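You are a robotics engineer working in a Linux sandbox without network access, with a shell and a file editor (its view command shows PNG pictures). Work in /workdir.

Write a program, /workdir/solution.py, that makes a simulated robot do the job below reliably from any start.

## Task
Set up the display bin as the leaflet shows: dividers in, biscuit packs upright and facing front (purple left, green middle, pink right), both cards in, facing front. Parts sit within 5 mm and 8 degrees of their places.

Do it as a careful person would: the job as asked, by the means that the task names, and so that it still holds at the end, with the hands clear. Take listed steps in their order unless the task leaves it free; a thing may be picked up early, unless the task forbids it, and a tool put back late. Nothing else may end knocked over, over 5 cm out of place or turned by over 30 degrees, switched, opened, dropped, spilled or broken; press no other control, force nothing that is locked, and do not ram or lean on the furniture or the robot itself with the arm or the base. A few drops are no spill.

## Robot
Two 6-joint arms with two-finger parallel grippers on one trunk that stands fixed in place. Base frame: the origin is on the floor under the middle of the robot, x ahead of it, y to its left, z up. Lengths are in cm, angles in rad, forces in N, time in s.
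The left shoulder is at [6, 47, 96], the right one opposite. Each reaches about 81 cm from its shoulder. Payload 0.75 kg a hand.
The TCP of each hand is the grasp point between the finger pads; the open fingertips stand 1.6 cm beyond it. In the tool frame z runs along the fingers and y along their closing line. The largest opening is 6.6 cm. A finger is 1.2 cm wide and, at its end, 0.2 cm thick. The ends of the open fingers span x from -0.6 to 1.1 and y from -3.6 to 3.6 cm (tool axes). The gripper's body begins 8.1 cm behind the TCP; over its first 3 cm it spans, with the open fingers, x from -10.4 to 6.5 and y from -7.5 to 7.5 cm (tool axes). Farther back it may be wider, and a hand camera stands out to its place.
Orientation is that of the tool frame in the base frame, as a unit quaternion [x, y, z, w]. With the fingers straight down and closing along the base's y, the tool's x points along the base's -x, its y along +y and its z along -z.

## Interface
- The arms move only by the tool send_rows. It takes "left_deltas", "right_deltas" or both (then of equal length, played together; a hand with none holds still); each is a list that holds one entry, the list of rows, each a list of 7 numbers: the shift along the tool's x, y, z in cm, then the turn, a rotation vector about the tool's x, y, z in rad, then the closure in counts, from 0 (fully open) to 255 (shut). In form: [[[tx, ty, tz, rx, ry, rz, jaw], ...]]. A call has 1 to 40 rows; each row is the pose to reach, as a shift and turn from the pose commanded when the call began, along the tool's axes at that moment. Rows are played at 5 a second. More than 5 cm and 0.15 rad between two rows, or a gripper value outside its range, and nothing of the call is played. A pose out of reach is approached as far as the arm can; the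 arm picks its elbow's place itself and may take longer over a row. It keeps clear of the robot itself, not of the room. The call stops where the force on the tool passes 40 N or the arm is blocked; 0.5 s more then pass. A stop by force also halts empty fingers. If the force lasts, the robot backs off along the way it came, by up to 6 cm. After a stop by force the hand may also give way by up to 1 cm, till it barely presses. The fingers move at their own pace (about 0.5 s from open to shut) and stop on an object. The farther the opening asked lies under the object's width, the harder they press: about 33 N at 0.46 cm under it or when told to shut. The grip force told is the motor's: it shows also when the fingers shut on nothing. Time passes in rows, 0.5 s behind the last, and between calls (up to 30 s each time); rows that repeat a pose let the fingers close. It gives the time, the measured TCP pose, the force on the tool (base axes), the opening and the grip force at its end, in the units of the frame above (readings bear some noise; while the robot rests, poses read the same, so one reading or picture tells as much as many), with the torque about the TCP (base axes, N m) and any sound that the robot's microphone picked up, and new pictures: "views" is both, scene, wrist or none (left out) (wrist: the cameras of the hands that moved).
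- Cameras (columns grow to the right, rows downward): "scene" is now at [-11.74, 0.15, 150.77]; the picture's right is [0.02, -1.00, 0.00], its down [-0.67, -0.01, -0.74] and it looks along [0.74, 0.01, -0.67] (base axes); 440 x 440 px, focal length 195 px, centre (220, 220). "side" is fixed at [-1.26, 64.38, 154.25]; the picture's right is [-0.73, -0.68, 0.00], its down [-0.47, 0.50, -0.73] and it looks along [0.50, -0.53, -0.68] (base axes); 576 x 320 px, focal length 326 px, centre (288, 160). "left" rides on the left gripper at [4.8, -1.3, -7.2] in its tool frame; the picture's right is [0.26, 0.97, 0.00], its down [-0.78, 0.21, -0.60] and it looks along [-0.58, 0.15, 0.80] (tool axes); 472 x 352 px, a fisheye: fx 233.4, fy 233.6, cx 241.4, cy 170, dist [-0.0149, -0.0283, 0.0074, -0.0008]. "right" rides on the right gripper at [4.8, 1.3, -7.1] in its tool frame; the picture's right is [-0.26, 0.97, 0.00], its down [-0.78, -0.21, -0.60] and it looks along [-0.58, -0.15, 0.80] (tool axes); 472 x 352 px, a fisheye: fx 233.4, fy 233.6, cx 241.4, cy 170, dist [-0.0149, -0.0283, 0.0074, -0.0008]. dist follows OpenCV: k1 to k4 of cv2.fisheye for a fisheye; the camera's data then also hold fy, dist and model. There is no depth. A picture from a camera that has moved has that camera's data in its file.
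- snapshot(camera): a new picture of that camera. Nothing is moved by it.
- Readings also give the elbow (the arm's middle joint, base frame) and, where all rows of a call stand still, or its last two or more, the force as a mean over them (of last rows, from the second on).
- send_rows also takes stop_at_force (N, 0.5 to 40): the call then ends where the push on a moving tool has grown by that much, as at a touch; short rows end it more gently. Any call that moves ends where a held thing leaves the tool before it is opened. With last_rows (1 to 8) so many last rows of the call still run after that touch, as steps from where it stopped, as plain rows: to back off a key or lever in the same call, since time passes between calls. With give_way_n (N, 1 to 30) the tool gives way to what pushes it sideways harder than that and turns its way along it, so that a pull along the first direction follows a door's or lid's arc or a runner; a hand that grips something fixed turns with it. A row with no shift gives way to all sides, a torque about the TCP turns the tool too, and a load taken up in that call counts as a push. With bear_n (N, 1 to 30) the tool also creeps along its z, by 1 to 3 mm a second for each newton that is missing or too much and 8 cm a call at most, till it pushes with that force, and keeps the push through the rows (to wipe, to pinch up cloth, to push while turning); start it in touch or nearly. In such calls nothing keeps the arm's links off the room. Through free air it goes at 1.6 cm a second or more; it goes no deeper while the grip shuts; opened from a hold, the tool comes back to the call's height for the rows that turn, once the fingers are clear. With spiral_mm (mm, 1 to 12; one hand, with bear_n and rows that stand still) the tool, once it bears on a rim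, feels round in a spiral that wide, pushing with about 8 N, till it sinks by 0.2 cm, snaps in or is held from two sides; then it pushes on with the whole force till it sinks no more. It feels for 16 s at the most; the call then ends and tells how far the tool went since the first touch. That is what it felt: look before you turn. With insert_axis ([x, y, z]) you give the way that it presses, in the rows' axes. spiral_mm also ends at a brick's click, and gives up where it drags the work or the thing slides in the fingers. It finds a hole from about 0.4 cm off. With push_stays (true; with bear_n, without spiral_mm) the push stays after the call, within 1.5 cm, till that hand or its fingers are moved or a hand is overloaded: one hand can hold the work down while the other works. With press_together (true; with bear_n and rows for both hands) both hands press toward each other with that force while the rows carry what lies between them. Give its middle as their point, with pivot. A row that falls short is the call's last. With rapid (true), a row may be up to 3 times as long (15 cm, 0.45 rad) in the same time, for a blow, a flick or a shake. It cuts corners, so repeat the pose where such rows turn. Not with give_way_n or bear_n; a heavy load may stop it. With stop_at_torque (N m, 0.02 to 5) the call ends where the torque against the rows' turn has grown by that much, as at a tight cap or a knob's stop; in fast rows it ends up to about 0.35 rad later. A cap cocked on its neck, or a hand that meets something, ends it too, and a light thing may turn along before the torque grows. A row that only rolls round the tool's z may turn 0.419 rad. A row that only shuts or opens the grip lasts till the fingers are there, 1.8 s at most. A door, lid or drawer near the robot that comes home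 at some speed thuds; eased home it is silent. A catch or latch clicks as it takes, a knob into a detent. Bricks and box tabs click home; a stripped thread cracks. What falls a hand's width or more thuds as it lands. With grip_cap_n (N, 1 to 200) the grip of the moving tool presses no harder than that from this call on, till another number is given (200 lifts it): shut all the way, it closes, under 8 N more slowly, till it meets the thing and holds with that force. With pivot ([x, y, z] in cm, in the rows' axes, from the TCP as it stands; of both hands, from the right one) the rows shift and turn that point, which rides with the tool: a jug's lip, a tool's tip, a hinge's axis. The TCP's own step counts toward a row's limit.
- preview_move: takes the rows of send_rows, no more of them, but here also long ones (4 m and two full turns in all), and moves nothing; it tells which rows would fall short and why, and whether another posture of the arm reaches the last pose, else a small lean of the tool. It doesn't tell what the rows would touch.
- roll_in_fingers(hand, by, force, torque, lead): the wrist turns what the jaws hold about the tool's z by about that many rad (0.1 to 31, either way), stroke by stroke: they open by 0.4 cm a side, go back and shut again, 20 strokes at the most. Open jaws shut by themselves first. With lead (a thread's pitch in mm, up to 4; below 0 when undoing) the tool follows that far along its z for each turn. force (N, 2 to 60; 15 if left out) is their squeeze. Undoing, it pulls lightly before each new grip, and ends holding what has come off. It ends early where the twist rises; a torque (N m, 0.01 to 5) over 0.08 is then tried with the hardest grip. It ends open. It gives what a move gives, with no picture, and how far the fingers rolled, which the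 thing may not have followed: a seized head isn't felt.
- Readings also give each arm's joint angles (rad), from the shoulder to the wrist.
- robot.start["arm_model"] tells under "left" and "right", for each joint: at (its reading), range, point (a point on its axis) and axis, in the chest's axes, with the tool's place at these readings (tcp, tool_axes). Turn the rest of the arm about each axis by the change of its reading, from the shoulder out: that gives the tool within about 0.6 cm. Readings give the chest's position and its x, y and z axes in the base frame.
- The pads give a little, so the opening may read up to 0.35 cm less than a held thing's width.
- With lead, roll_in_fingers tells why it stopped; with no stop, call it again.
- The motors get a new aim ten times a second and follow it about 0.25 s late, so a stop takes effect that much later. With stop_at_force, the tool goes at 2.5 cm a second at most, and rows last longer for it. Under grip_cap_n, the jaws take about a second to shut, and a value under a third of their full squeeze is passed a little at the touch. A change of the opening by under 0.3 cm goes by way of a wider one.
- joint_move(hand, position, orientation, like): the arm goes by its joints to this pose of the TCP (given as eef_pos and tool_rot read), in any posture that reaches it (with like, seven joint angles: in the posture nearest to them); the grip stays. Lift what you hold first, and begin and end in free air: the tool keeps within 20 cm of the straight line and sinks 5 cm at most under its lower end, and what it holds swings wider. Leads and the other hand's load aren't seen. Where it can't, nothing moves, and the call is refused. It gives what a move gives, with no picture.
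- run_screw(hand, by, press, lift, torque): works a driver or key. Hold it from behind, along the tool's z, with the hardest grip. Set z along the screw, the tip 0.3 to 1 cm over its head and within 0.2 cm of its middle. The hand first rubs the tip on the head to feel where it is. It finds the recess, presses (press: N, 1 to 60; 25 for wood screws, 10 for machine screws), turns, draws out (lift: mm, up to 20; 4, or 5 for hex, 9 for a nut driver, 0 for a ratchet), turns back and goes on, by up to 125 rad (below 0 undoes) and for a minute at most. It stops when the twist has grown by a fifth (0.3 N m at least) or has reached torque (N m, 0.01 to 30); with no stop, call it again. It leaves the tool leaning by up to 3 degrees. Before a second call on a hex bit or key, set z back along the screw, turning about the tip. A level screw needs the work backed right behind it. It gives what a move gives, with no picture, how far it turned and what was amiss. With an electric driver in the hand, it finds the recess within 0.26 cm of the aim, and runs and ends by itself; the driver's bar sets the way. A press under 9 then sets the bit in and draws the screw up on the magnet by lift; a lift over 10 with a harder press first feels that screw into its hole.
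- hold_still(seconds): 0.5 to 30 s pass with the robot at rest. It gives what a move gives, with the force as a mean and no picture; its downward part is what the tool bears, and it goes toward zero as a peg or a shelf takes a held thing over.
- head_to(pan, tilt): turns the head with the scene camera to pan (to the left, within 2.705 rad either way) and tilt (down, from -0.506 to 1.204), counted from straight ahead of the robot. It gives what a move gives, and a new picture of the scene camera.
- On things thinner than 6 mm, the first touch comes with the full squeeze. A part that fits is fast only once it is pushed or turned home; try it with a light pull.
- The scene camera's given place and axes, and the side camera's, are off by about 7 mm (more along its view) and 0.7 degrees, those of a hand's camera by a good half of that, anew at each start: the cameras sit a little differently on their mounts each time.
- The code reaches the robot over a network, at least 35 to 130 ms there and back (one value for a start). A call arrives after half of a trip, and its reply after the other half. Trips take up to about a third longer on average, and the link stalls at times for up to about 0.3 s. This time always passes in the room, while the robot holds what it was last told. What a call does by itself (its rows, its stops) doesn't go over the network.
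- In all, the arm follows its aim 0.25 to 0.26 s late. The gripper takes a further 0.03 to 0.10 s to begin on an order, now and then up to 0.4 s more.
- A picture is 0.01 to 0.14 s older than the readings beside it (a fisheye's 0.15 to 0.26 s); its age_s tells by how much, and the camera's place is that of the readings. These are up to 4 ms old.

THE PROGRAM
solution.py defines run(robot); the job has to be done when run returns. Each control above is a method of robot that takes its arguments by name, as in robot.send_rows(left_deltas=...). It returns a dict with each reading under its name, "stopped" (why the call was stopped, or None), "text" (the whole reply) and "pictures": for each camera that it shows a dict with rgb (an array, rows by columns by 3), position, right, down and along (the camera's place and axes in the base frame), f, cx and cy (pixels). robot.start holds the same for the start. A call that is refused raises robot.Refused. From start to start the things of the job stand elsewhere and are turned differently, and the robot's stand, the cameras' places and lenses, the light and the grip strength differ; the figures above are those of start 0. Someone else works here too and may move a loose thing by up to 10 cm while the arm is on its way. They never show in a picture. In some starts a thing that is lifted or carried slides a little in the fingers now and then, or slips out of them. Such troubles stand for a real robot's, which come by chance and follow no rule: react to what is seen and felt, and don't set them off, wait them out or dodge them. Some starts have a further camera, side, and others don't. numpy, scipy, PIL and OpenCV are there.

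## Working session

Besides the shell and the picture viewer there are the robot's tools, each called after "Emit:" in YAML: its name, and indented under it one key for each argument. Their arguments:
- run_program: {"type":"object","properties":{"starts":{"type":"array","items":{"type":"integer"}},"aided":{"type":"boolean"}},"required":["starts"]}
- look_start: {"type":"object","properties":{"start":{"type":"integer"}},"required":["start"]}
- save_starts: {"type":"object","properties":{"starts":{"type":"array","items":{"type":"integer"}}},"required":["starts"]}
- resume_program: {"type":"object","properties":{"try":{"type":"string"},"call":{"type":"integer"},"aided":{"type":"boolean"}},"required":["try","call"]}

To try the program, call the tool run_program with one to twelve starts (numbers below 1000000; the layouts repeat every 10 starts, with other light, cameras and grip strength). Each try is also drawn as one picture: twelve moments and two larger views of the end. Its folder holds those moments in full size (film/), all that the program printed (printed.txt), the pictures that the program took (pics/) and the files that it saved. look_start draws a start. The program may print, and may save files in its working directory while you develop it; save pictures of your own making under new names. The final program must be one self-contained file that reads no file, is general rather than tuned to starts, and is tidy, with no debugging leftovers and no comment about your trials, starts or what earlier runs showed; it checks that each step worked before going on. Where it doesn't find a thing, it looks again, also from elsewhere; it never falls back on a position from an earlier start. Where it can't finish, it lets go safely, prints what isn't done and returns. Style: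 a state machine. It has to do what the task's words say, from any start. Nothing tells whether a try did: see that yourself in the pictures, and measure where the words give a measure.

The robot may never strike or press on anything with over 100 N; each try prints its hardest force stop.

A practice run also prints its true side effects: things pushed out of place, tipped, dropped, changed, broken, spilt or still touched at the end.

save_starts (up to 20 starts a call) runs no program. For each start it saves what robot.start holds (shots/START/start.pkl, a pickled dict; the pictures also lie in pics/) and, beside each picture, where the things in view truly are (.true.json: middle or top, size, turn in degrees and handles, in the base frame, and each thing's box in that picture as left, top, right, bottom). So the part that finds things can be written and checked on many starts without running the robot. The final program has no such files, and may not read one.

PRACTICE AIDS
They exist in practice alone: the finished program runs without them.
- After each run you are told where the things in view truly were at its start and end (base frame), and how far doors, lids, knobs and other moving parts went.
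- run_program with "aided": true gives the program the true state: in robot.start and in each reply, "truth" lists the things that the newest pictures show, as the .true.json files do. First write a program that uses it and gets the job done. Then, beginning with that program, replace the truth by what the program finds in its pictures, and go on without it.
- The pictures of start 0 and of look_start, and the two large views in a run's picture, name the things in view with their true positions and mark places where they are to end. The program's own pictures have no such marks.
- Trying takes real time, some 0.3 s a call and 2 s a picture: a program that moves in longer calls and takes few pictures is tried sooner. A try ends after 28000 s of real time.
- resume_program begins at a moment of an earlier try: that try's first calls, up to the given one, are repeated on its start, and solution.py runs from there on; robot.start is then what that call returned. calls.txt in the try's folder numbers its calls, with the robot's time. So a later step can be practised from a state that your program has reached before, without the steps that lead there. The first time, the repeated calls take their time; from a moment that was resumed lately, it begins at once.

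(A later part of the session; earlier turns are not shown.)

```bash
cd /workdir && sed -n 1,330p src/g_work.py
```

```text
# ---------------------------------------------------------------- grips and pushes

TIP = np.array([0.3, 0, 1.62])
FINE_FINGERS = fingers(0.0, finger_skin(0.1))
PACK_SQUEEZE, PLATE_SQUEEZE, EDGE_SQUEEZE = 8.0, 25.0, 6.0
# By how much the fingers open wider than a part that they are about to pinch.
PLAY = 1.7
# The lean, in degrees, that a plate is given in its groove to bring the hand nearer, and how far its top then comes.
TIPPED, TIPPING = -4, 1.1
# How a part that is pinched by its faces may have slid in the fingers.
IN_PLANE = spread([0.8, 0.8, 0.12], [0.7, 0.7, 8])
# The same for a part that is held by its top and bottom edges, which may also droop.
BY_EDGES = spread([0.8, 0.3, 0.8], [3, 14, 5])
# Poses in which a part may pass from one hand to the other, the usual one first.
MEETINGS = [shift(27.5, 0, 90) @ turn("y", 30) @ UPRIGHT] + [
    shift(x, 0, z) @ turn("z", yaw) @ turn("y", pitch) @ turn("x", roll) @ UPRIGHT for x, z in ((27.5, 90), (31, 97))
    for yaw, pitch, roll in grid(range(-180, 180, 30), range(-90, 91, 15), range(-180, 180, 30))]
# Where the middle of the bin is within reach of both arms, and how near it may come to free the table behind it.
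WORKING_X, NEAREST_X = 42.7, 33.0


def side_grip(sign, tilt, offset, depth=0.75):
    """The tool in the frame of a lying part that it grips by the top and bottom edges, at its left or right end."""
    depth = (depth - 0.45 * abs(np.sin(np.radians(tilt)))) / np.cos(np.radians(tilt))
    return turn("z", 90 - 90 * sign) @ shift(-offset) @ turn("y", 180 - tilt) @ shift(-TIP[0], 0, depth - TIP[2])


def top_grip(sign, tilt, along, height):
    """The tool in the frame of an upright part that it pinches from above, leaning to the part's left or right."""
    c, s = np.cos(np.radians(tilt)), np.sin(np.radians(tilt))
    x, z = np.array([-sign * c, -s, 0]), np.array([sign * s, -c, 0])
    return frame(np.stack([x, np.cross(z, x), z], 1), [-sign * along, height, 0]) @ shift(*-TIP)


def passing_grips(arm):
    """Grips on a lying pack that leave its top edge free for the other hand."""
    return [side_grip(arm.sign, tilt, 2.0) for tilt in (20, 12, 28)]


SHIFTING_GRIPS = [side_grip(sign, tilt, offset) for tilt, offset in ((10, 0.5), (0, 0), (20, 1.5), (30, 2), (40, 2.3), (48, 2.9))
                  for sign in (1, -1)]
# Only the stiff dividers are taken by their edges; a card would buckle.
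EDGE_GRIPS = [side_grip(sign, tilt, offset, 0.3) for offset in (0, 2, 4.5, 7) for tilt in (5, 20, 35, 45) for sign in (1, -1)]


def setting_grips(kind, arm):
    """Pinches at a part's top edge with which to set it into the bin, best first."""
    length, height, _ = BOXES[kind][1]
    if kind in FLAVOURS:
        return [top_grip(sign, tilt, along, 1.0) for sign in (arm.sign, -arm.sign) for tilt in (33, 24, 12) for along in (0.3, 1.0)]
    return [top_grip(sign, tilt, along, height - 1.8) for along in (0, 0.2 * length, 0.4 * length)
            for tilt in (15, 22, 29, 35) for sign in (1, -1)]


def stray_grips(plate):
    """All ways to take a fallen plate, in the frame that it lies in; better ones first."""
    length, height, _ = plate.half
    sides = ((0, height, length), (180, height, length), (90, length, height), (-90, length, height))
    pinches = [turn("z", edge) @ top_grip(sign, tilt, along * span, extent - depth)
               for depth, along, tilt in grid((1.9, 1.2), (0, 0.5, -0.5), (15, 35, -15)) for edge, extent, span in sides for sign in (1, -1)]
    return pinches[:72] + ([] if plate.kind in CARDS else EDGE_GRIPS) + pinches[72:]


def holding_grips(kind):
    """Pinches at a part's ends and bottom edge, by which to hold it while the other hand takes a new grip."""
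    length, height, _ = BOXES[kind][1]
    return [turn("z", edge) @ top_grip(sign, tilt, 0, extent - 2.1) for tilt in (0, 25, -25)
            for edge, extent in ((90, length), (-90, length), (180, height)) for sign in (1, -1)]


def hands_apart(kind, held, taken):
    """Whether one hand has room to pinch a part that the other holds, both grips given in the part's frame."""
    _, height, thickness = BOXES[kind][1]
    holder, taker = finger_bodies(2 * (thickness if abs(held[2, 1]) > 0.7 else height) + 0.8), inv(held) @ taken
    tips, body = carry(taker, np.r_[fingers(2 * thickness), fingers(2 * thickness + PLAY)]), carry(taker, HAND_SKIN)
    return holder.clearance(tips) > 0.15 and min(holder.clearance(body), HAND_BODY.clearance(np.r_[tips, body])) > 0.8


def opening_for(grip):
    """How wide the fingers open to take a lying pack or a fallen plate."""
    return WIDEST if abs(grip[2, 1]) < 0.7 else 0.3 + PLAY


def leeway(arm, pose, opening, clutter):
    """How many cm there are to spare, in reach and in room, when the hand comes down to a pose."""
    reach = min(arm.reserve(pose), arm.reserve(raised(pose, 7)))
    if reach < -3:
        return reach
    return min(reach, clutter.clearance(carry(pose, HAND_SKIN)) - 0.5, 2 * clutter.clearance(carry(pose, fingers(opening))) + 0.4)


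def handiest(arm, pose, grips, clutter):
    """The most that any of the grips on a lying part leaves to spare, and that grip; earlier ones are preferred."""
    spare = [min(leeway(arm, pose @ grip, opening_for(grip), clutter), 1.0) - i * min(0.02, 0.4 / len(grips))
             for i, grip in enumerate(grips)]
    return max(spare), grips[np.argmax(spare)]


def box_faces(half, top, corner):
    """The upright faces of a box: the middle of the top edge, the way inward and the half length to push on."""
    return [(np.array([-x * half[0], -y * half[1], top]), np.array([x, y, 0]), abs(y * half[0] + x * half[1]) - corner)
            for x, y in ((1, 0), (-1, 0), (0, 1), (0, -1))]


def pusher(arm, point, inward, depth):
    """The pose at which the shut fingers reach below a point on a top edge and touch there, or None.

    They stand as upright as the arm's reach allows.
    """
    x, y, _ = point - arm.shoulder
    best, most = None, 0
    for tilt in range(12, 56, 2):
        lean = turn("z", np.degrees(np.arctan2(y, x))) @ turn("y", 180 - tilt)
        tips = carry(lean, FINE_FINGERS)
        top = tips[:, 2].min() + min(depth, 1.7 * np.tan(np.radians(78 - tilt)))
        low = tips[tips[:, 2] < top]
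        lead = low[low @ inward > (low @ inward).max() - 0.05].mean(0)
        pose = shift(*(point - [lead[0], lead[1], top])) @ lean
        if arm.reserve(pose) > most:
            best, most = pose, arm.reserve(pose)
        if most > 1.3:
            break
    return best


def strokes(pose, faces, radius):
    """The pushes on a thing's faces, each as the point pushed, the way inward and the poses that the thing passes.

    The thing turns by the push's lever over the square of the radius at which it rests on the table.
    """
    level = flat(*pose[:3, 3], heading(pose))
    for (middle, inward, half), part, angle in itertools.product(faces, np.linspace(-1, 1, 7), (-20, 0, 20)):
        point, way = middle + part * half * np.cross([0, 0, 1], inward), carry(turn("z", angle), inward)
        lever = np.cross(point, way)[2]
        cm = 0.7 * radius / np.hypot(radius, lever)
        half_turn = turn("z", np.degrees(lever / radius ** 2) * cm / 2)
        move = level @ half_turn @ shift(*way * cm) @ half_turn @ inv(level)
        poses = list(itertools.accumulate([move] * 10, lambda at, step: step @ at, initial=pose))
        for count in (2, 4, 5, 6, 8, 10):
            yield point, inward, poses[:count + 1]


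def plan_push(arm, pose, faces, radius, depth, cost, clutter, body=Solids()):
    """The hand's path for the push that lowers the cost of a thing's pose most, and the poses of the thing.

    The fingers keep clear of the clutter, and of the body, which moves with the thing.
    """
    options = [(cost(poses[-1]) + 0.03 * len(poses), *touch, poses) for *touch, poses in strokes(pose, faces, radius)]
    now = cost(pose)
    for after, point, inward, poses in sorted(options, key=lambda option: option[0]):
        if after > now - 0.1:
            break
        path = []
        for at in [pose @ shift(*-0.5 * inward), *poses]:
            hand = pusher(arm, carry(at, point), at[:3, :3] @ inward, depth if path else min(depth, 1.0))
            if hand is None or (clutter + body.at(at)).clearance(carry(hand, np.r_[HAND_SKIN, fingers(0)])) < -0.2:
                break
            path.append(hand)
        else:
            return path, poses
    return None, None


# ---------------------------------------------------------------- the hands' work


class Work:
    """What the hands do. Every step is checked, and raises Trouble where it did not work."""

    def __init__(self, room):
        self.room = room

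    def hold(self, arm, thing):
        thing.grasp, arm.held = inv(arm.pose) @ thing.pose, thing

    def fits(self, arm, width):
        return abs(arm.width - width) < (0.5 if width > 1 else 0.2)

    def close(self, arm, width, force):
        arm.grip(0, force)
        if not self.fits(arm, width):
            raise Trouble(f"the {arm.side} fingers shut to {arm.width:.2f} cm, not to {width:.2f}")

    def check_hold(self, arm):
        if not self.fits(arm, arm.held.width):
            raise Trouble(f"the {arm.side} hand has lost its hold, the fingers stand at {arm.width:.2f} cm")

    def get_clear(self, arm):
        """Lets go of anything that is not meant to be held, and draws the hand back into free air."""
        room, other = self.room, self.room.other(arm)
        arm.note(room.robot.hold_still(seconds=0.5))
        if arm.held and not self.fits(arm, arm.held.width):
            room.lead, arm.held = arm.held.pose, None
        if not arm.held and arm.opening < arm.width - 0.1:
            arm.grip(min(arm.width + 0.8, WIDEST))
        if room.obstacles(arm).clearance(arm.skin(arm.q)) < 1.0:
            arm.goal = arm.q
            ways = [arm.over(arm.pose, 8), arm.pose @ shift(z=-5)]
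            near_other = (other.body() + solids_of([other.held])).clearance(arm.skin(arm.q)) < 2.0
            if not arm.held and (near_other or arm.pose[2, 2] > -0.4):
                ways.reverse()
            arm.line(next((way for way in ways if arm.joints_for(way, 0.04) is not None), arm.pose), 1.0)
        if other.held:
            room.park(arm)

    def lower(self, arm, pose, step=0.8):
        arm.line(pose, step)
        for _ in range(3):
            if arm.pose[2, 3] > pose[2, 3] + 0.3:
                arm.settle(pose, 0.3, tries=1)
        if arm.pose[2, 3] > pose[2, 3] + 0.5:
            raise Trouble(f"the {arm.side} hand met something on its way down")

    def measure_grasp(self, arm, views, sigma):
        """Finds how the held thing lies in the hand."""
        room, thing = self.room, arm.held
        self.check_hold(arm)
        reaches = (14, 9, 6, 5)
        fit = room.refit(thing, views, sigma, reaches)
        if fit.score < 0.75:
            pivot = shift(*carry(inv(thing.grasp), TIP)[:2])
            swings = pivot @ slides(1.6, 0.4, 60) @ inv(pivot)
            starts = seek(thing.shape, views, thing.pose, swings, 0.25, room.screens(views[0].arm, [thing]))
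            fit = max(fit, room.refit(thing, views, sigma, reaches[1:], starts), key=lambda each: each.hits * (1.3 if each is fit else 1))
        print("  grasp %.2f/%d" % (fit.score, fit.count), (to_six(inv(thing.pose) @ fit.pose) * [10, 10, 10, 57, 57, 57]).round(1), arm.width)
        if fit.score < 0.55 or fit.hits < 12:
            raise Trouble(f"the {thing.kind} part does not show in the {arm.side} hand")
        thing.pose = fit.pose
        room.read_card(thing, views[0])
        self.hold(arm, thing)
        if apart(fit.pose, thing.pose)[1] > 90:
            raise Trouble(f"the {thing.kind} card is the other way round")

    def face_of(self, pose, watcher):
        """The side from which a watcher sees the face, or the back, of a part at this pose."""
        return pose[:3, 2] * np.sign(pose[:3, 2] @ [-1, watcher.sign, 0.5]) + [-0.3, 0.3 * watcher.sign, 0.9]

    def inspect(self, arm):
        """Measures the grasp with the hand's own camera where that faces the part, and else with the other hand's."""
        room, thing, watcher = self.room, arm.held, self.room.other(arm)
        self.check_hold(arm)
        if thing.by_edges:
            self.measure_grasp(arm, [room.look(arm)], BY_EDGES)
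        else:
            view = room.look_at(watcher, thing.pose[:3, 3], self.face_of(thing.pose, watcher), 24, [(thing, IN_PLANE)])
            self.measure_grasp(arm, [view], IN_PLANE)

    # ------------------------------------------------------------ from hand to hand

    def passes(self, giver, grips):
        """Those of the grips with which the other hand can take the held part, each with a pose to do it in."""
        taker, kind, held = self.room.other(giver), giver.held.kind, inv(giver.held.grasp)
        fixed = self.room.clutter() + self.room.top

        def reserve(arm, pose):
            return min(arm.reserve(pose), arm.reserve(pose @ shift(z=-6)), 8)

        def clear(arm, q, other, at):
            return (fixed + FOREARM_BODY.at(other.links(at)[1])).clearance(arm.skin(q)) > 1.5

        for grip in filter(lambda grip: hands_apart(kind, held, grip), grips):
            for poses in (MEETINGS[:1], MEETINGS[1:]):
                poses = [pose for pose in poses if reserve(giver, pose @ held) > 2 and reserve(taker, pose @ grip) > 2]
                for pose in sorted(poses, key=lambda pose: -min(reserve(giver, pose @ held), reserve(taker, pose @ grip)))[:20]:
                    mine, theirs = giver.joints_for(pose @ held), [taker.joints_for(pose @ grip @ shift(z=cm)) for cm in (0, -6)]
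                    if all(q is not None and mine is not None and clear(giver, mine, taker, q) and clear(taker, q, giver, mine)
                           for q in theirs):
                        yield grip, pose
                        break

    def hand_over(self, giver, grip, meeting):
        """Brings the held part round the bin to the meeting, where the other hand takes it with the given grip."""
        room, thing, taker = self.room, giver.held, self.room.other(giver)
        aside = shift(y=np.clip(thing.pose[1, 3], -22, 22)) @ meeting @ inv(thing.grasp)
        if thing.pose[0, 3] > meeting[0, 3] + 5 and giver.reserve(aside) > 1:
            room.go(giver, aside)
        room.go(giver, meeting @ inv(thing.grasp))
        self.inspect(giver)
        if not hands_apart(thing.kind, inv(thing.grasp), grip):
            raise Trouble(f"the {thing.kind} part has slid in the fingers")
        goal, faced = thing.pose @ grip, thing.by_edges
        taker.opening = 2 * thing.half[2] + PLAY
        room.go(taker, goal @ shift(z=-6))
        taker.line(goal, 1.0)
        self.close(taker, 2 * thing.half[2], PACK_SQUEEZE if thing.kind in FLAVOURS else PLATE_SQUEEZE)
        self.hold(taker, thing)
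        giver.held = None
        giver.grip(min(giver.width + PLAY, WIDEST))
        giver.line(giver.pose @ shift(z=-5))
        if faced:
            self.measure_grasp(taker, [room.look(giver)], spread(0.5, 5))

    # ------------------------------------------------------------ packs

    def pick_pack(self, arm, pack, grip):
        room, planned = self.room, pack.lying
        arm.opening = WIDEST
        room.go(arm, raised(planned @ grip, 6))
        if pack not in room.observe(room.look(arm)):
            room.forget(pack)
            raise Trouble("a pack is not where it was")
        goal, above = pack.lying @ grip, pack.lying @ shift(z=2.4) @ grip
        cm, degrees = apart(planned, pack.lying)
        if cm > 1.5 or degrees > 25 or leeway(arm, goal, WIDEST, room.clutter([pack]) + room.top) < -0.6:
            raise Trouble("a pack has moved")
        room.calibration.release(pack)
        arm.line(above)
        arm.settle(above, 0.15)
        self.lower(arm, goal)
        self.close(arm, 2 * PACK[1], PACK_SQUEEZE)
        room.forget(pack)
        self.hold(arm, pack)
        arm.line(raised(goal, 6))
        self.check_hold(arm)

    def free_spot(self, arm, picker, keep_clear):
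        """A pose on the table for the pack that an arm holds, at which the picker can take it for a hand-over."""
        room, pack = self.room, arm.held
        clutter, options = room.clutter(), []
        flip = turn("x", 0 if pack.grasp[2, 2] < 0 else 180)
        grip = flip @ inv(pack.grasp)
        own = np.arange(2, 50, 2) if picker is arm else np.arange(-22, 23, 2)
        for x, y, degrees in grid(np.arange(25, 58, 2), own * arm.sign, np.arange(-180, 180, 30)):
            spot = flat(x, y, room.table + pack.rest, degrees)
            if arm.reserve(spot @ grip) > 1.5 and picker.reserve(spot @ passing_grips(picker)[0]) > 1.5:
                rim = carry(spot, grid([-3.8, 0, 3.8], [-4, -2, 0, 2, 4], [0]))
                room_left = min(clutter.clearance(rim), keep_clear.clearance(rim) + 1.5)
                if room_left > 0.8:
                    options.append((0.03 * apart(spot, pack.pose)[0] - min(room_left, 2.5), spot))
        for _, spot in sorted(options, key=lambda option: option[0]):
```

```bash
cd /workdir && sed -n 331,620p src/g_work.py
```

```text
            if min(leeway(arm, spot @ grip, WIDEST, clutter), handiest(picker, spot, passing_grips(picker), clutter)[0]) > 0.4:
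                return spot @ flip
        return None

    def put_down(self, arm, spot):
        room, pack = self.room, arm.held
        room.go(arm, raised(spot @ inv(pack.grasp), 5))
        self.check_hold(arm)
        goal = spot @ inv(pack.grasp)
        arm.line(raised(goal, 0.15), 0.8)
        arm.grip(WIDEST)
        arm.held, pack.pose, pack.credit = None, spot, 1
        room.packs.append(pack)
        arm.line(raised(goal, 6))
        room.observe(room.look(arm))

    def let_go(self, arm):
        """Stands a pinched part on the freest spot of the table and opens the fingers."""
        room, thing, clutter = self.room, arm.held, self.room.clutter()
        down = turn("y", 180)
        height = room.table + 0.1 - carry(down @ thing.grasp, thing.skin)[:, 2].min()
        spots = [shift(x, y * arm.sign, height) @ down for x, y in grid(range(28, 52, 3), range(20, 50, 3))]
        spot = max(spots, key=lambda spot: min(arm.reserve(spot), clutter.clearance(carry(spot @ thing.grasp, thing.skin))))
        room.go(arm, raised(spot, 5))
        arm.line(spot, 0.8)
        arm.grip(WIDEST)
        room.lead, arm.held = thing.pose, None
        arm.line(raised(spot, 8))

    def push(self, arm, path):
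        """Comes down beside a thing with shut fingers, pushes it along the path and rises again."""
        arm.opening = 0.0
        self.room.go(arm, arm.over(path[0], 5))
        arm.line(raised(path[0], 2))
        self.lower(arm, path[0], 0.6)
        arm.lines([*path[1:], path[-1], path[-1], raised(path[-2], 0.4), arm.over(path[-2], 5)], 0.8)

    def nudge(self, arm, part, cost):
        """Gives a lying part the push that lowers its cost most, and finds it again. Returns whether there was such a push."""
        room, clutter = self.room, self.room.clutter([part]) + self.room.top
        if part.kind in FLAVOURS:
            faces, radius, depth, body = box_faces(PACK, 0.1, 1.0), 2.2, 0.65, Solids.box(-CORE, CORE)
        else:
            faces, radius, depth, body = box_faces(part.half, 0.15, 1.0), 0.8 * np.hypot(*part.half[:2]), 0.45, Solids()
        path, poses = plan_push(arm, part.lying, faces, radius, depth, cost, clutter, body)
        if not path:
            return False
        room.calibration.release(part)
        self.push(arm, path)
        print("push from", part.pose[:2, 3], "%.0f" % heading(part.pose), "expect", poses[-1][:2, 3], "%.0f" % heading(poses[-1]))
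        part.pose, part.credit = poses[-1] @ part.flip, 1
        if part.kind in FLAVOURS:
            room.observe(room.look_at(arm, part.pose[:3, 3], (-0.7, 0.1 * arm.sign, 1), 20))
        else:
            room.strays.remove(part)
            room.lead = part.pose
            room.find_stray(part.kind, part.pose)
        return True

    # ------------------------------------------------------------ plates

    def pick_plate(self, arm, index, grip):
        """Comes down over a plate however it leans in its groove, tips it toward the robot, and draws it out."""
        room = self.room
        plate = room.stock[index]
        tipped = room.rack.pose @ groove(index, (inv(room.rack.pose) @ plate.pose)[1, 3], TIPPED)
        goal = tipped @ grip
        over = shift(*(carry(plate.pose @ grip, TIP) - carry(goal, TIP))[:2]) @ goal
        crowded = any(abs(other - index) == 1 for other in room.stock)
        arm.opening = 2 * plate.half[2] + (PLAY if crowded else 2 * PLAY)
        room.go(arm, arm.over(over, 7))
        arm.line(raised(over, 2.6))
        arm.settle(raised(over, 2.6), 0.2, tries=3)
        self.lower(arm, over)
        arm.opening = 2 * plate.half[2] + 0.6
        arm.line(goal, 0.3)
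        self.close(arm, 0.25, PLATE_SQUEEZE)
        del room.stock[index]
        plate.pose = arm.pose @ inv(grip)
        self.hold(arm, plate)
        arm.line(raised(goal, 2.2), 0.5)
        arm.line(arm.over(goal, 9))
        self.check_hold(arm)

    def straddle(self, arm, goal, spare):
        """Sets one finger down beside a lying plate and edges the plate over, so that the other finger clears it too."""
        tip = shift(*TIP + [0, WIDEST / 2, 0])
        rolled = tip @ turn("x", 6) @ inv(tip)
        start, end = goal @ shift(y=0.7 - spare), goal @ shift(y=-0.4 - spare)
        arm.line(start @ shift(z=-2.4) @ rolled)
        self.lower(arm, start @ rolled, 0.5)
        arm.lines([end @ rolled, end @ rolled, end, end, goal @ shift(y=-0.4)], 0.25)

    def pick_stray(self, arm, plate, grip):
        """Takes a fallen plate, by its faces or by its edges."""
        room, goal = self.room, plate.lying @ grip
        arm.opening = opening_for(grip)
        room.go(arm, arm.over(goal @ shift(z=-4), 1))
        room.strays.remove(plate)
        room.lead = plate.pose
        if arm.opening == WIDEST:
            self.straddle(arm, goal, WIDEST / 2 - plate.half[1])
            self.close(arm, 2 * plate.half[1] - 0.05, EDGE_SQUEEZE)
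        else:
            arm.line(goal @ shift(z=-2.4))
            arm.settle(goal @ shift(z=-2.4), 0.2, tries=3)
            arm.line(goal, 0.6)
            self.close(arm, 0.25, PLATE_SQUEEZE)
        plate.pose = arm.pose @ inv(grip) @ plate.flip
        self.hold(arm, plate)
        arm.lines([raised(goal, 2), arm.over(goal, 10)], 0.8)
        self.check_hold(arm)

    # ------------------------------------------------------------ the bin

    def goal(self, arm, place, cm):
        """The pose of the hand at which what it holds is this far over its place."""
        return raised(self.room.bin.pose @ place.seat @ inv(arm.held.grasp), cm)

    def watch(self, arm, place):
        """Measures the bin and the held thing with the other hand's camera; for a plate, with both."""
        room = self.room
        views = [room.look(each) for each in [room.other(arm)] + [arm] * (arm.held.kind in PLATES)]
        if not sum(room.bin in room.observe(view) for view in views):
            pose = room.sight_display(views[0], 0)
            if pose is None or apart(pose, room.bin.pose)[0] > 0.7:
                room.bin_in_doubt = True
                raise Trouble("the bin is not where it was")
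        self.measure_grasp(arm, views[:1], IN_PLANE)
        self.check_grip(arm, place)

    def check_grip(self, arm, place):
        if not place.admits(inv(arm.held.grasp)) or arm.reserve(self.goal(arm, place, 0)) < -1.0:
            raise Trouble(f"the {place.name} has slid too far in the fingers")

    def line_up(self, arm, place, cm):
        """Brings the lower edge of the held thing to rest exactly over its place."""
        length, height, _ = BOXES[place.kind][1]
        corners = np.array([[-length, -height, 0], [length, -height, 0]])
        for _ in range(5):
            arm.line(self.goal(arm, place, cm), 0.8)
            arm.settle(self.goal(arm, place, cm), 0.1, carry(arm.held.grasp, corners))
            self.watch(arm, place)
            off = carry(inv(raised(self.room.bin.pose @ place.seat, cm)) @ arm.held.pose, corners) - corners
            print("  off", off.ravel() * 10)
            if (np.abs(off) < ([0.18, 0.3, 0.15] if place.kind in PLATES else 0.35)).all():
                return
        raise Trouble(f"the {place.name} does not come to rest over its place")

    def ease_in(self, arm, place):
        """Dips one corner of a pack in beside a divider, eases that aside if it leans, and brings the other corner in."""
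        column, gate = np.sign(place.seat[1, 3]), place.gates[-1]
        side = column or -arm.sign
        corner = shift(-side * PACK[0], -PACK[1])
        dip = corner @ turn("z", -13 * side) @ inv(corner)
        away, close = shift(-0.5 * side, gate + 0.4), shift((0.1 if column else 0.35) * side, gate + 0.4)
        stops = [away, away @ dip, close @ dip, close @ shift(y=-2.1)]
        arm.lines([self.room.bin.pose @ place.seat @ stop @ inv(arm.held.grasp) for stop in stops for _ in range(2)], 0.4)
        before = arm.held.grasp
        self.watch(arm, place)
        if apart(before, arm.held.grasp)[1] > 7:
            raise Trouble(f"the {place.name} has caught on a rim")

    def insert(self, arm, place):
        """Sets the held thing into its place, while the other hand's camera watches."""
        room, thing, watcher = self.room, arm.held, self.room.other(arm)
        seat = room.bin.pose @ place.seat
        if thing.kind in CARDS and thing.pose[0, 3] > room.bin.pose[0, 3] + 15:
            room.go(arm, shift(room.bin.pose[0, 3] + 5 - thing.pose[0, 3]) @ arm.pose)
        if thing.kind in PLATES:
            room.go(arm, arm.over(self.goal(arm, place, place.approach), 5))
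            self.inspect(arm)
            self.check_grip(arm, place)
        room.go(arm, self.goal(arm, place, place.approach))
        arm.line(self.goal(arm, place, place.gates[0]))
        self.check_hold(arm)
        subjects = [(thing, IN_PLANE), (Thing(thing.kind, seat), IN_PLANE / 3), (room.bin, spread(0.05, 0.2))]
        room.aim_at(watcher, raised(seat, place.gates[0] / 2)[:3, 3], self.face_of(seat, watcher), 22, subjects)
        for gate in place.gates:
            self.line_up(arm, place, gate)
        if thing.kind in FLAVOURS:
            self.ease_in(arm, place)
        else:
            self.lower(arm, self.goal(arm, place, place.gates[-1] - 1.6), 0.5)
        self.lower(arm, self.goal(arm, place, 0.25 if thing.kind in FLAVOURS else 0), 0.6)
        self.check_hold(arm)
        arm.grip(arm.width + 0.6)
        arm.held, room.placed[place] = None, thing
        room.follow_bin()
        arm.line(raised(arm.pose, 6), 1.0)
        self.check_seat(arm, place)

    def check_seat(self, arm, place):
        """Looks at the part that a hand has just set in, and takes it out again if it does not sit in its place."""
        room, thing = self.room, self.room.placed[place]
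        view = room.look(room.other(arm))
        room.observe(view)
        fit = room.refit(thing, [view], spread(0.3, 4), (8, 5, 4))
        if fit.score < 0.5:
            starts = seek(thing.shape, [view], raised(thing.pose, 1.5), slides(2.0, 0.4, 30), 0.25, room.screens(view.arm, [thing]))
            fit = room.refit(thing, [view], spread(0.5, 6), (8, 5, 4), starts)
        cm, degrees = apart(thing.pose, fit.pose)
        print("placed", place.name, "%.2f/%d" % (fit.score, fit.count), (to_six(inv(thing.pose) @ fit.pose) * [10, 10, 10, 57, 57, 57]).round(1))
        if fit.score > 0.65 and (cm > 0.5 or degrees > 6):
            goal, width = fit.pose @ inv(thing.grasp), thing.width
            arm.line(raised(goal, 3))
            self.lower(arm, goal)
            self.close(arm, width, PACK_SQUEEZE if thing.kind in FLAVOURS else PLATE_SQUEEZE)
            thing.pose = fit.pose
            self.hold(arm, room.placed.pop(place))
            raise Trouble(f"the {place.name} did not sit in its place")

    def look_at_bin(self, arm, cm=2):
        """Finds the bin, up to so many cm from where it is thought; a large change is checked by a second look."""
        room = self.room
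        for side in ((-0.6, 0.4, 1), (-0.2, 0.8, 1), (-1, 0.6, 0.8), (-0.6, 0, 1)):
            for view in room.views_of(arm, carry(room.bin.pose, [-3, 3 * arm.sign, 2]), [side], 20 + cm):
                before = room.bin.pose
                pose = room.sight_display(view, cm) if room.placed else None
                if pose is not None:
                    room.move_bin(pose)
                if room.bin in room.observe(view) or pose is not None:
                    if apart(before, room.bin.pose)[0] < 1.5:
                        room.bin_in_doubt = False
                        return
                    cm = 2
                else:
                    cm = 10
                    room.calibration.release(room.bin)
        room.bin_in_doubt = True
        raise Trouble("the bin does not show")

    def pull_bin(self, goal):
        """Draws the bin along by one of its ribs, before there are packs in it."""
        room = self.room
        arm = room.nearer(room.bin.pose)
        rib = 1.5 * PITCH * np.sign(goal[0, 3] - room.bin.pose[0, 3])
        grip = shift(rib) @ UPRIGHT @ top_grip(arm.sign, 18 if room.placed else 30, 0, 1.6)
        arm.opening = 2 * RIB + 1.1
        room.go(arm, raised(room.bin.pose @ grip, 7))
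        if room.bin not in room.observe(room.look(arm)):
            room.bin_in_doubt = True
            raise Trouble("the bin is not where it was")
        arm.line(raised(room.bin.pose @ grip, 2.5))
        self.lower(arm, room.bin.pose @ grip)
        self.close(arm, 1.1, 20)
        arm.haul(goal @ grip)
        room.move_bin(shift(*(arm.pose - room.bin.pose @ grip)[:2, 3]) @ room.bin.pose)
        arm.line(arm.pose)
        arm.grip(2 * RIB + 1.1)
        arm.line(raised(arm.pose, 7))
        self.look_at_bin(arm)

    def push_bin(self, home):
        """Pushes the bin back with the tips of the open fingers at the foot of its front."""
        room = self.room
        arm = room.nearer(home)
        watcher = room.other(arm)
        touch = shift(-10.6, 0, 0.8) @ turn("y", 180 - 24) @ shift(0.15, 0, -TIP[2])
        self.look_at_bin(watcher)
        arm.opening = WIDEST
        room.go(arm, raised(room.bin.pose @ shift(-0.8) @ touch, 7))
        self.lower(arm, room.bin.pose @ shift(-0.7) @ touch)
        arm.line(room.bin.pose @ touch, 0.4)
        for short in (2.0, 0.6, 0.0, 0.0):
            if (inv(room.bin.pose) @ home)[0, 3] > short + 0.15:
                move = home @ shift(-short) @ inv(room.bin.pose)
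                arm.haul(move @ arm.pose)
                room.move_bin(move @ room.bin.pose)
                self.look_at_bin(watcher)
        arm.line(shift(-2) @ arm.pose)
        arm.line(raised(arm.pose, 7))

    def look_at_rack(self):
        room = self.room
        arm = room.nearer(room.rack.pose)
        for toward, distance, cm in (((-1, -0.2, 0.9), 24, 5), ((-0.7, 0.3, 1), 32, 12), ((-0.7, -0.3, 1), 32, 12)):
            view = room.look_at(arm, carry(room.rack.pose, [0, 0, 3]), toward, distance)
            room.observe(view)
            if room.sight_rack([view], cm):
                return
        raise Trouble("the rack does not show")
```

```bash
cd /workdir && cat src/a_geom.py src/b_arm.py
```

```text
"""Sets up the biscuit display bin: dividers, fifteen packs, price ticket and header card.

Lengths are in cm. Poses are 4x4 matrices in the base frame. A part's own frame has x along
its length, y toward its top edge and z out of its face.
"""
import itertools
from collections import Counter

import cv2
import numpy as np
from scipy.spatial import ConvexHull
from scipy.spatial.transform import Rotation


class Trouble(Exception):
    """A step did not work out."""


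# ---------------------------------------------------------------- frames


def rot(vector):
    return cv2.Rodrigues(np.asarray(vector, float))[0]


def rotvec(R):
    return Rotation.from_matrix(R).as_rotvec()


def frame(R=None, p=None):
    M = np.eye(4)
    if R is not None:
        M[:3, :3] = R
    if p is not None:
        M[:3, 3] = p
    return M


def shift(x=0.0, y=0.0, z=0.0):
    return frame(p=(x, y, z))


def turn(axis, degrees):
    return frame(rot(np.eye(3)["xyz".index(axis)] * np.radians(degrees)))


def flat(x, y, z, degrees):
    return shift(x, y, z) @ turn("z", degrees)


def raised(pose, cm):
    return shift(z=cm) @ pose


def inv(M):
    return frame(M[:3, :3].T, -M[:3, :3].T @ M[:3, 3])


def carry(M, points):
    return np.asarray(points, float) @ M[:3, :3].T + M[:3, 3]


def from_six(v):
    return frame(rot(v[3:6]), v[:3])


def to_six(M):
    return np.r_[M[:3, 3], rotvec(M[:3, :3])]


def blend(A, B, part):
    return A @ from_six(to_six(inv(A) @ B) * part)


def apart(A, B):
    """Distance in cm and angle in degrees between two poses."""
    step = to_six(inv(A) @ B)
    return np.linalg.norm(step[:3]), np.degrees(np.linalg.norm(step[3:]))


def unit(v):
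    v = np.asarray(v, float)
    return v / (np.linalg.norm(v, axis=-1, keepdims=True) + 1e-12)


def heading(M):
    """Turn of a frame's x axis about the vertical, in degrees."""
    return float(np.degrees(np.arctan2(M[1, 0], M[0, 0])))


def wrap(degrees):
    return (degrees + 180.0) % 360.0 - 180.0


def spread(cm, degrees):
    """Six standard deviations from those of the shifts and those of the turns."""
    return np.r_[np.broadcast_to(cm, 3), np.radians(np.broadcast_to(degrees, 3))]


def grid(*axes):
    return np.array(list(itertools.product(*axes)), float)


def skin(low, high, spacing):
    """Points all over the faces of a box."""
    points = grid(*(np.linspace(a, b, int((b - a) / spacing) + 2) for a, b in zip(low, high)))
    return points[(np.isclose(points, low) | np.isclose(points, high)).any(1)]


class Solids:
    """A set of convex solids, each the points with normal . point <= offset for eight planes."""

    def __init__(self, normals=None, offsets=None):
        self.normals = np.zeros((0, 8, 3)) if normals is None else np.asarray(normals, float)
        self.offsets = np.zeros((0, 8)) if offsets is None else np.asarray(offsets, float)

    @staticmethod
    def box(low, high, bevels=()):
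        """A box, with up to two more planes given as (normal, point)."""
        planes = [(n, high) for n in np.eye(3)] + [(-n, low) for n in np.eye(3)] + [(unit(n), p) for n, p in bevels]
        planes += planes[:8 - len(planes)]
        return Solids([[n for n, _ in planes]], [[np.dot(n, p) for n, p in planes]])

    def __add__(self, other):
        return Solids(np.concatenate([self.normals, other.normals]), np.concatenate([self.offsets, other.offsets]))

    def at(self, pose):
        normals = self.normals @ pose[:3, :3].T
        return Solids(normals, self.offsets + normals @ pose[:3, 3])

    def heights(self, points):
        return (points @ self.normals.reshape(-1, 3).T).reshape(len(points), -1, 8) - self.offsets

    def clearance(self, points):
        """The least distance of the points from the solids; below zero inside one."""
        return self.heights(points).max(2).min() if len(self.offsets) else np.inf

    def hide(self, points, eye):
        """Which of the points cannot be seen from the eye."""
        if not len(self.offsets) or not len(points):
            return np.zeros(len(points), bool)
        near = self.heights(points) + 0.04
        slope = self.heights(eye[None]) + 0.04 - near
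        crossing = -near / np.where(np.abs(slope) < 1e-9, 1e-9, slope)
        enter = np.where(slope < -1e-9, crossing, 0).max(2).clip(0)
        leave = np.where(slope >= -1e-9, crossing, 1).min(2).clip(None, 1)
        return (enter < leave).any(1)


# ---------------------------------------------------------------- arms

UPPER_ARM, FOREARM, HAND, CRANK = 30.594, 30.0, 19.97, np.arctan(0.2)
LOWEST = np.array([-2.9, -1.2, 0.45, -2.7, 0.3, -2.95])
HIGHEST = np.array([2.9, 1.168, 2.7, 2.7, 2.1, 2.95])
WIDEST = 6.6
# How far the true arm may differ from its readings: joint zeros, joint sag, foot, hand, hand's tilt.
ERROR_SIZES = np.r_[np.radians([1.2, 0.5, 0.5, 3.0, 3.0, 3.0]), np.radians([0.3, 0.2, 0.15, 0.15]),
                    spread(0.4, 0.25), spread(0.1, 0.15), np.radians([0.3, 0.3, 0.3])]


def finger_hulls(width):
    """Corner points of the convex pieces of both fingers, in the tool frame."""
    tip = [(-0.15, 0, 1.65), (0.8, 0, 1.65), (0.8, 0.27, 1.65), (-0.15, 0.27, 1.65), (1.65, 1.95, -2.5),
           (1.65, 0.4, -2.5), (-3.0, 0.72, -6.1), (-3.0, 2.6, -6.1), (1.0, 0.72, -6.1), (1.0, 2.6, -6.1)]
    root = [(1.6, 0.4, -2.4), (1.6, 2.0, -2.4), (2.3, 0.45, -3.7), (2.3, 2.2, -3.7), (2.45, 0.5, -4.7),
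            (2.45, 2.4, -4.7), (1.5, 0.5, -7.0), (1.5, 3.0, -7.0), (-2.9, 0.7, -7.0), (-2.9, 3.0, -7.0)]
    return [(np.array(piece) + [0, width / 2, 0]) * [1, side, 1] for side in (1, -1) for piece in (tip, root)]


def finger_skin(spacing):
    """Points along the edges of a shut finger on the +y side."""
    corners = [[(-0.15, 0, 1.65), (-3.0, 0.72, -6.1)], [(-0.15, 0.27, 1.65), (-3.0, 2.6, -6.1)],
               [(0.8, 0, 1.65), (1.65, 0.4, -2.5), (2.45, 0.5, -4.7)],
               [(0.8, 0.27, 1.65), (1.65, 1.95, -2.5), (2.45, 2.4, -4.7)]]
    return np.concatenate([np.linspace(a, b, int(abs(a[2] - b[2]) / spacing) + 1)
                           for line in corners for a, b in zip(line, line[1:])])


def fingers(opening, finger=finger_skin(0.5)):
    return np.r_[finger + [0, opening / 2, 0], (finger + [0, opening / 2, 0]) * [1, -1, 1]]


FINGER_BODY = Solids.box([-3.0, 0, -7.0], [2.45, 3.0, 1.65],
                         [([-7.75, 0, 2.85], [-0.15, 0, 1.65]), ([0, 4.15, 1.68], [0, 0.27, 1.65])])
# The rail, the bracket, the motor and the camera of a hand, and the forearm.
HAND_BOXES = (([-3.4, -7.5, -11.5], [3.2, 7.5, -6.8]), ([-10.6, -2.8, -15], [0, 2.8, -8]),
              ([-4, -4.5, -22], [4.5, 4.5, -8]), ([3, -3, -10], [6.5, 3, -6.2]))
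FOREARM_BOX = ([-5, -6, -3], [5, 6, 33])
HAND_SKIN = np.concatenate([skin(*box, 3.5) for box in HAND_BOXES])
HAND_BODY = sum((Solids.box(*box) for box in HAND_BOXES), Solids())
FOREARM_SKIN, FOREARM_BODY = skin(*FOREARM_BOX, 5.1), Solids.box(*FOREARM_BOX)


def finger_bodies(opening):
    finger = FINGER_BODY.at(shift(y=opening / 2))
    return finger + finger.at(np.diag([1.0, -1, 1, 1]))


class Arm:
    """One arm: its kinematics, what is known of its errors, and its moves."""

    def __init__(self, robot, side):
        self.robot, self.side = robot, side
        self.sign = 1.0 if side == "left" else -1.0
        start = robot.start
        self.shoulder = np.add(start["arm_model"][side]["point"][1], np.round(start["chest position"], 1))
        self.error = np.zeros(len(ERROR_SIZES))
        self.aim, self.lost, self.held = None, True, None
        self.way = np.zeros(6)
        self.opening = WIDEST
        self.note(start)
        self.goal = self.q
        picture = start["pictures"][side]
        axes = Rotation.from_matrix(np.stack([picture[key] for key in ("right", "down", "along")], 1))
        self.lens = Lens(picture)
        self.mount = inv(self.read_pose(self.q)) @ frame(axes.as_matrix(), picture["position"])

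    def note(self, reply):
        R = Rotation.from_quat(reply[self.side + "_tool_rot"]).as_matrix()
        self.q = self.solve(frame(R, reply[self.side + "_eef_pos"]))
        self.width = reply[self.side + "_width"]
        if self.held:
            self.held.pose = self.pose @ self.held.grasp

    def links(self, q):
        """The frames of the turned shoulder, the forearm at the elbow, the wrist and the tool."""
        swung = frame(rot([0, 0, q[0]]), self.shoulder)
        elbow = swung @ frame(rot([0, q[1], 0])) @ frame(rot([0, q[2], 0]), [6.0, 0, 30.0])
        wrist = elbow @ frame(rot([0, 0, q[3]]), [0, 0, FOREARM]) @ frame(rot([0, q[4], 0]))
        return swung, elbow, wrist, wrist @ frame(rot([0, 0, q[5]]), [0, 0, HAND])

    def read_pose(self, q):
        return self.links(q)[3]

    def solve(self, pose):
        """The joint angles at which the motors read this pose."""
        x, y, z = pose[:3, 3] - HAND * pose[:3, 2] - self.shoulder
        bend = np.arccos(np.clip((x * x + y * y + z * z - UPPER_ARM ** 2 - FOREARM ** 2)
                                 / (2 * UPPER_ARM * FOREARM), -1, 1))
        swing = np.arctan2(y, x)
        lean = np.arctan2(np.hypot(x, y), z) - np.arctan2(FOREARM * np.sin(bend), UPPER_ARM + FOREARM * np.cos(bend))
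        M = (rot([0, 0, swing]) @ rot([0, lean + bend, 0])).T @ pose[:3, :3]
        return np.array([swing, lean - CRANK, bend + CRANK, np.arctan2(M[1, 2], M[0, 2]),
                         np.arccos(np.clip(M[2, 2], -1, 1)), np.arctan2(M[2, 1], -M[2, 0])])

    def loads(self, q):
        """Gravity's share on the shoulder, the elbow and the two first wrist joints."""
        swung, elbow, wrist, _ = self.links(q)
        hand = np.cross(wrist[:3, 2], [0, 0, -1.0])
        out = swung[:3, 0]
        shoulder = 0.02 * (elbow[:3, 3] - self.shoulder) @ out + 0.42 * elbow[:3, 2] @ out + 0.09 * hand @ swung[:3, 1]
        return np.array([shoulder, hand @ swung[:3, 1], hand @ elbow[:3, 2], hand @ wrist[:3, 1]])

    def true_pose(self, q, error=None):
        e = (self.error if error is None else error) * ERROR_SIZES
        sag = np.r_[0, e[6:10] * (self.loads(q) - [0.8, 0.4, 0, 0.4]), 0]
        swung, _, _, tool = self.links(q + e[:6] + sag)
        foot = frame(p=self.shoulder)
        pose = foot @ from_six(e[10:16]) @ inv(foot) @ tool @ from_six(e[16:22])
        return frame(rot(swung[:3, :3] @ e[22:25]) @ pose[:3, :3], pose[:3, 3])

    @property
    def pose(self):
        return self.true_pose(self.q)

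    def skin(self, q):
        """Points on the forearm, the hand and what it holds."""
        parts = [HAND_SKIN, fingers(self.width)]
        if self.held:
            parts.append(carry(self.held.grasp, self.held.skin))
        return np.r_[carry(self.true_pose(q), np.concatenate(parts)), carry(self.links(q)[1], FOREARM_SKIN)]

    def body(self, q=None):
        """The solids of the forearm and the hand, as they stand or at the given joint angles."""
        q = self.q if q is None else q
        return (HAND_BODY + finger_bodies(self.width)).at(self.true_pose(q)) + FOREARM_BODY.at(self.links(q)[1])

    def joints_for(self, pose, slack=0.0):
        """Joint angles that truly bring the tool to the pose, or None where it is out of reach."""
        zeros = self.error[:6] * ERROR_SIZES[:6]
        aim = pose
        for _ in range(3):
            q = self.solve(aim) - zeros
            if (q < LOWEST - slack - 0.15).any() or (q > HIGHEST + slack + 0.15).any():
                return None
            miss = pose @ inv(self.true_pose(q))
            aim = miss @ aim
        q = self.solve(aim) - zeros
        inside = (q > LOWEST - slack).all() and (q < HIGHEST + slack).all()
        return q if inside else None

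    def reserve(self, pose):
        """About how many cm the pose lies inside the arm's reach; below zero outside it."""
        q = self.solve(pose) - self.error[:6] * ERROR_SIZES[:6]
        wrist = np.linalg.norm(pose[:3, 3] - HAND * pose[:3, 2] - self.shoulder)
        return min(59.8 - wrist, 30 * (HIGHEST - q).min(), 30 * np.delete(q - LOWEST, 2).min())

    def over(self, pose, cm):
        """The pose raised, and drawn toward the shoulder as far as the arm's reach asks for."""
        pose = raised(pose, cm)
        return shift(*unit((self.shoulder - pose[:3, 3]) * [1, 1, 0]) * np.clip(-self.reserve(pose), 0, 2.5)) @ pose

    def command(self, q, way):
        """The pose to ask for so that the joints, moving the given ways, come to rest at q."""
        load = self.loads(q)
        sag = np.array([0, 1 + 25 * load[0], 5.4 + 3.6 * load[1], 9.5 * load[2], 1 + 4.6 * load[3], 0])
        friction = np.array([1.7, 2.8 + 13.7 * load[0], 7.2 + 2.1 * load[1], 2.3, 3.0, 3.3])
        asked = q + (way * friction - sag) / 1000
        asked[1] = min(asked[1], HIGHEST[1] + 0.02)
        asked[2] = max(asked[2], 0.3)
        return self.read_pose(asked)

    def sync(self):
        """Makes the commanded pose known again; the hand has to be in free air."""
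        aim = self.command(self.q, np.zeros(6))
        quaternion = Rotation.from_matrix(aim[:3, :3]).as_quat()
        try:
            self.note(self.robot.joint_move(hand=self.side, position=aim[:3, 3].tolist(), orientation=quaternion.tolist()))
        except self.robot.Refused:
            aim = self.read_pose(self.q)
        self.aim, self.goal, self.way, self.lost = aim, self.q, np.zeros(6), False

    def send(self, aims, **options):
        """Plays commanded poses as rows. Returns whether all were played."""
        poses = []
        for aim in aims:
            last = poses[-1] if poses else self.aim
            cm, degrees = apart(last, aim)
            count = int(max(cm / 4.6, degrees / 8.0)) + 1
            poses += [blend(last, aim, (i + 1) / count) for i in range(count)]
        jaw = 255 * (1 - self.opening / WIDEST)
        while poses:
            rows = [to_six(inv(self.aim) @ pose) for pose in poses[:40]]
            count = next((i for i, row in enumerate(rows) if np.linalg.norm(row[3:]) > 2.0), len(rows))
            rows = [[*map(float, row), float(jaw)] for row in rows[:count]]
            reply = self.robot.send_rows(**{self.side + "_deltas": [rows]}, **options)
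            self.note(reply)
            self.aim, poses = poses[count - 1], poses[count:]
            if reply["stopped"] or "out of reach" in reply["text"]:
                self.aim, self.goal, self.way = self.command(self.q, np.zeros(6)), self.q, np.zeros(6)
                self.lost = True
                return False
        return True

    def follow(self, path, **options):
        """Moves through a list of joint angles, making up for the joints' sag and friction."""
        aims = []
        for q in path:
            self.way = np.clip(self.way + (q - self.goal) / 0.002, -1, 1)
            self.goal = q
            aims.append(self.command(q, self.way))
        return self.send(aims, **options)

    def joint_path(self, q, start=None):
        start = self.goal if start is None else start
        count = int(np.max(np.abs(q - start) * [16, 16, 12, 9, 9, 8])) + 2
        parts = np.arange(1, count + 1) / count
        return [start + (q - start) * part for part in 0.5 * parts + 0.25 * (1 - np.cos(np.pi * parts))]

    def lines(self, poses, step):
        """Moves along straight lines through the poses, by so many cm a row."""
        path = []
        for start, end in zip([self.true_pose(self.goal), *poses], poses):
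            cm, degrees = apart(start, end)
            count = int(max(cm / step, degrees / (5 * step))) + 1
            path += [self.joints_for(blend(start, end, (i + 1) / count), 0.05) for i in range(count)]
        if any(q is None for q in path):
            raise Trouble(f"the {self.side} hand cannot reach along its way")
        if not self.follow(path):
            raise Trouble(f"the {self.side} hand was stopped")

    def line(self, pose, step=1.5):
        self.lines([pose], step)

    def haul(self, pose):
        """Goes to the pose against a steady drag, asking for as much more as the hand has lagged."""
        start = self.pose
        for part in [*np.linspace(0, 1, int(apart(start, pose)[0] / 1.5) + 2)[1:], 1]:
            lag = np.clip((self.true_pose(self.goal) - self.pose)[:3, 3], -1.5, 1.5)
            self.line(shift(*lag) @ blend(start, pose, part), 0.5)

    def miss(self, pose, points):
        """How far points that ride with the tool are from where they would be with the tool at the pose."""
        return np.linalg.norm(carry(self.pose, points) - carry(pose, points), axis=1).max()

    def settle(self, pose, tolerance, points=((0, 0, 1.0),), tries=5):
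        """Corrects the hand's place by its readings."""
        q, extra = self.joints_for(pose, 0.04), np.zeros(6)
        for _ in range(tries):
            if q is None or self.miss(pose, points) < tolerance:
                break
            left = q - self.q
            extra = np.where(extra * left > 0, extra, 0) + 0.35 * left
            self.goal, self.way = q, np.clip(left / 0.002, -1, 1)
            self.send([self.command(q + extra, self.way)])
        return self.miss(pose, points)

    def grip(self, opening, force=None):
        self.opening = opening
        self.send([self.aim], **({} if force is None else {"grip_cap_n": force}))
        return self.width
```

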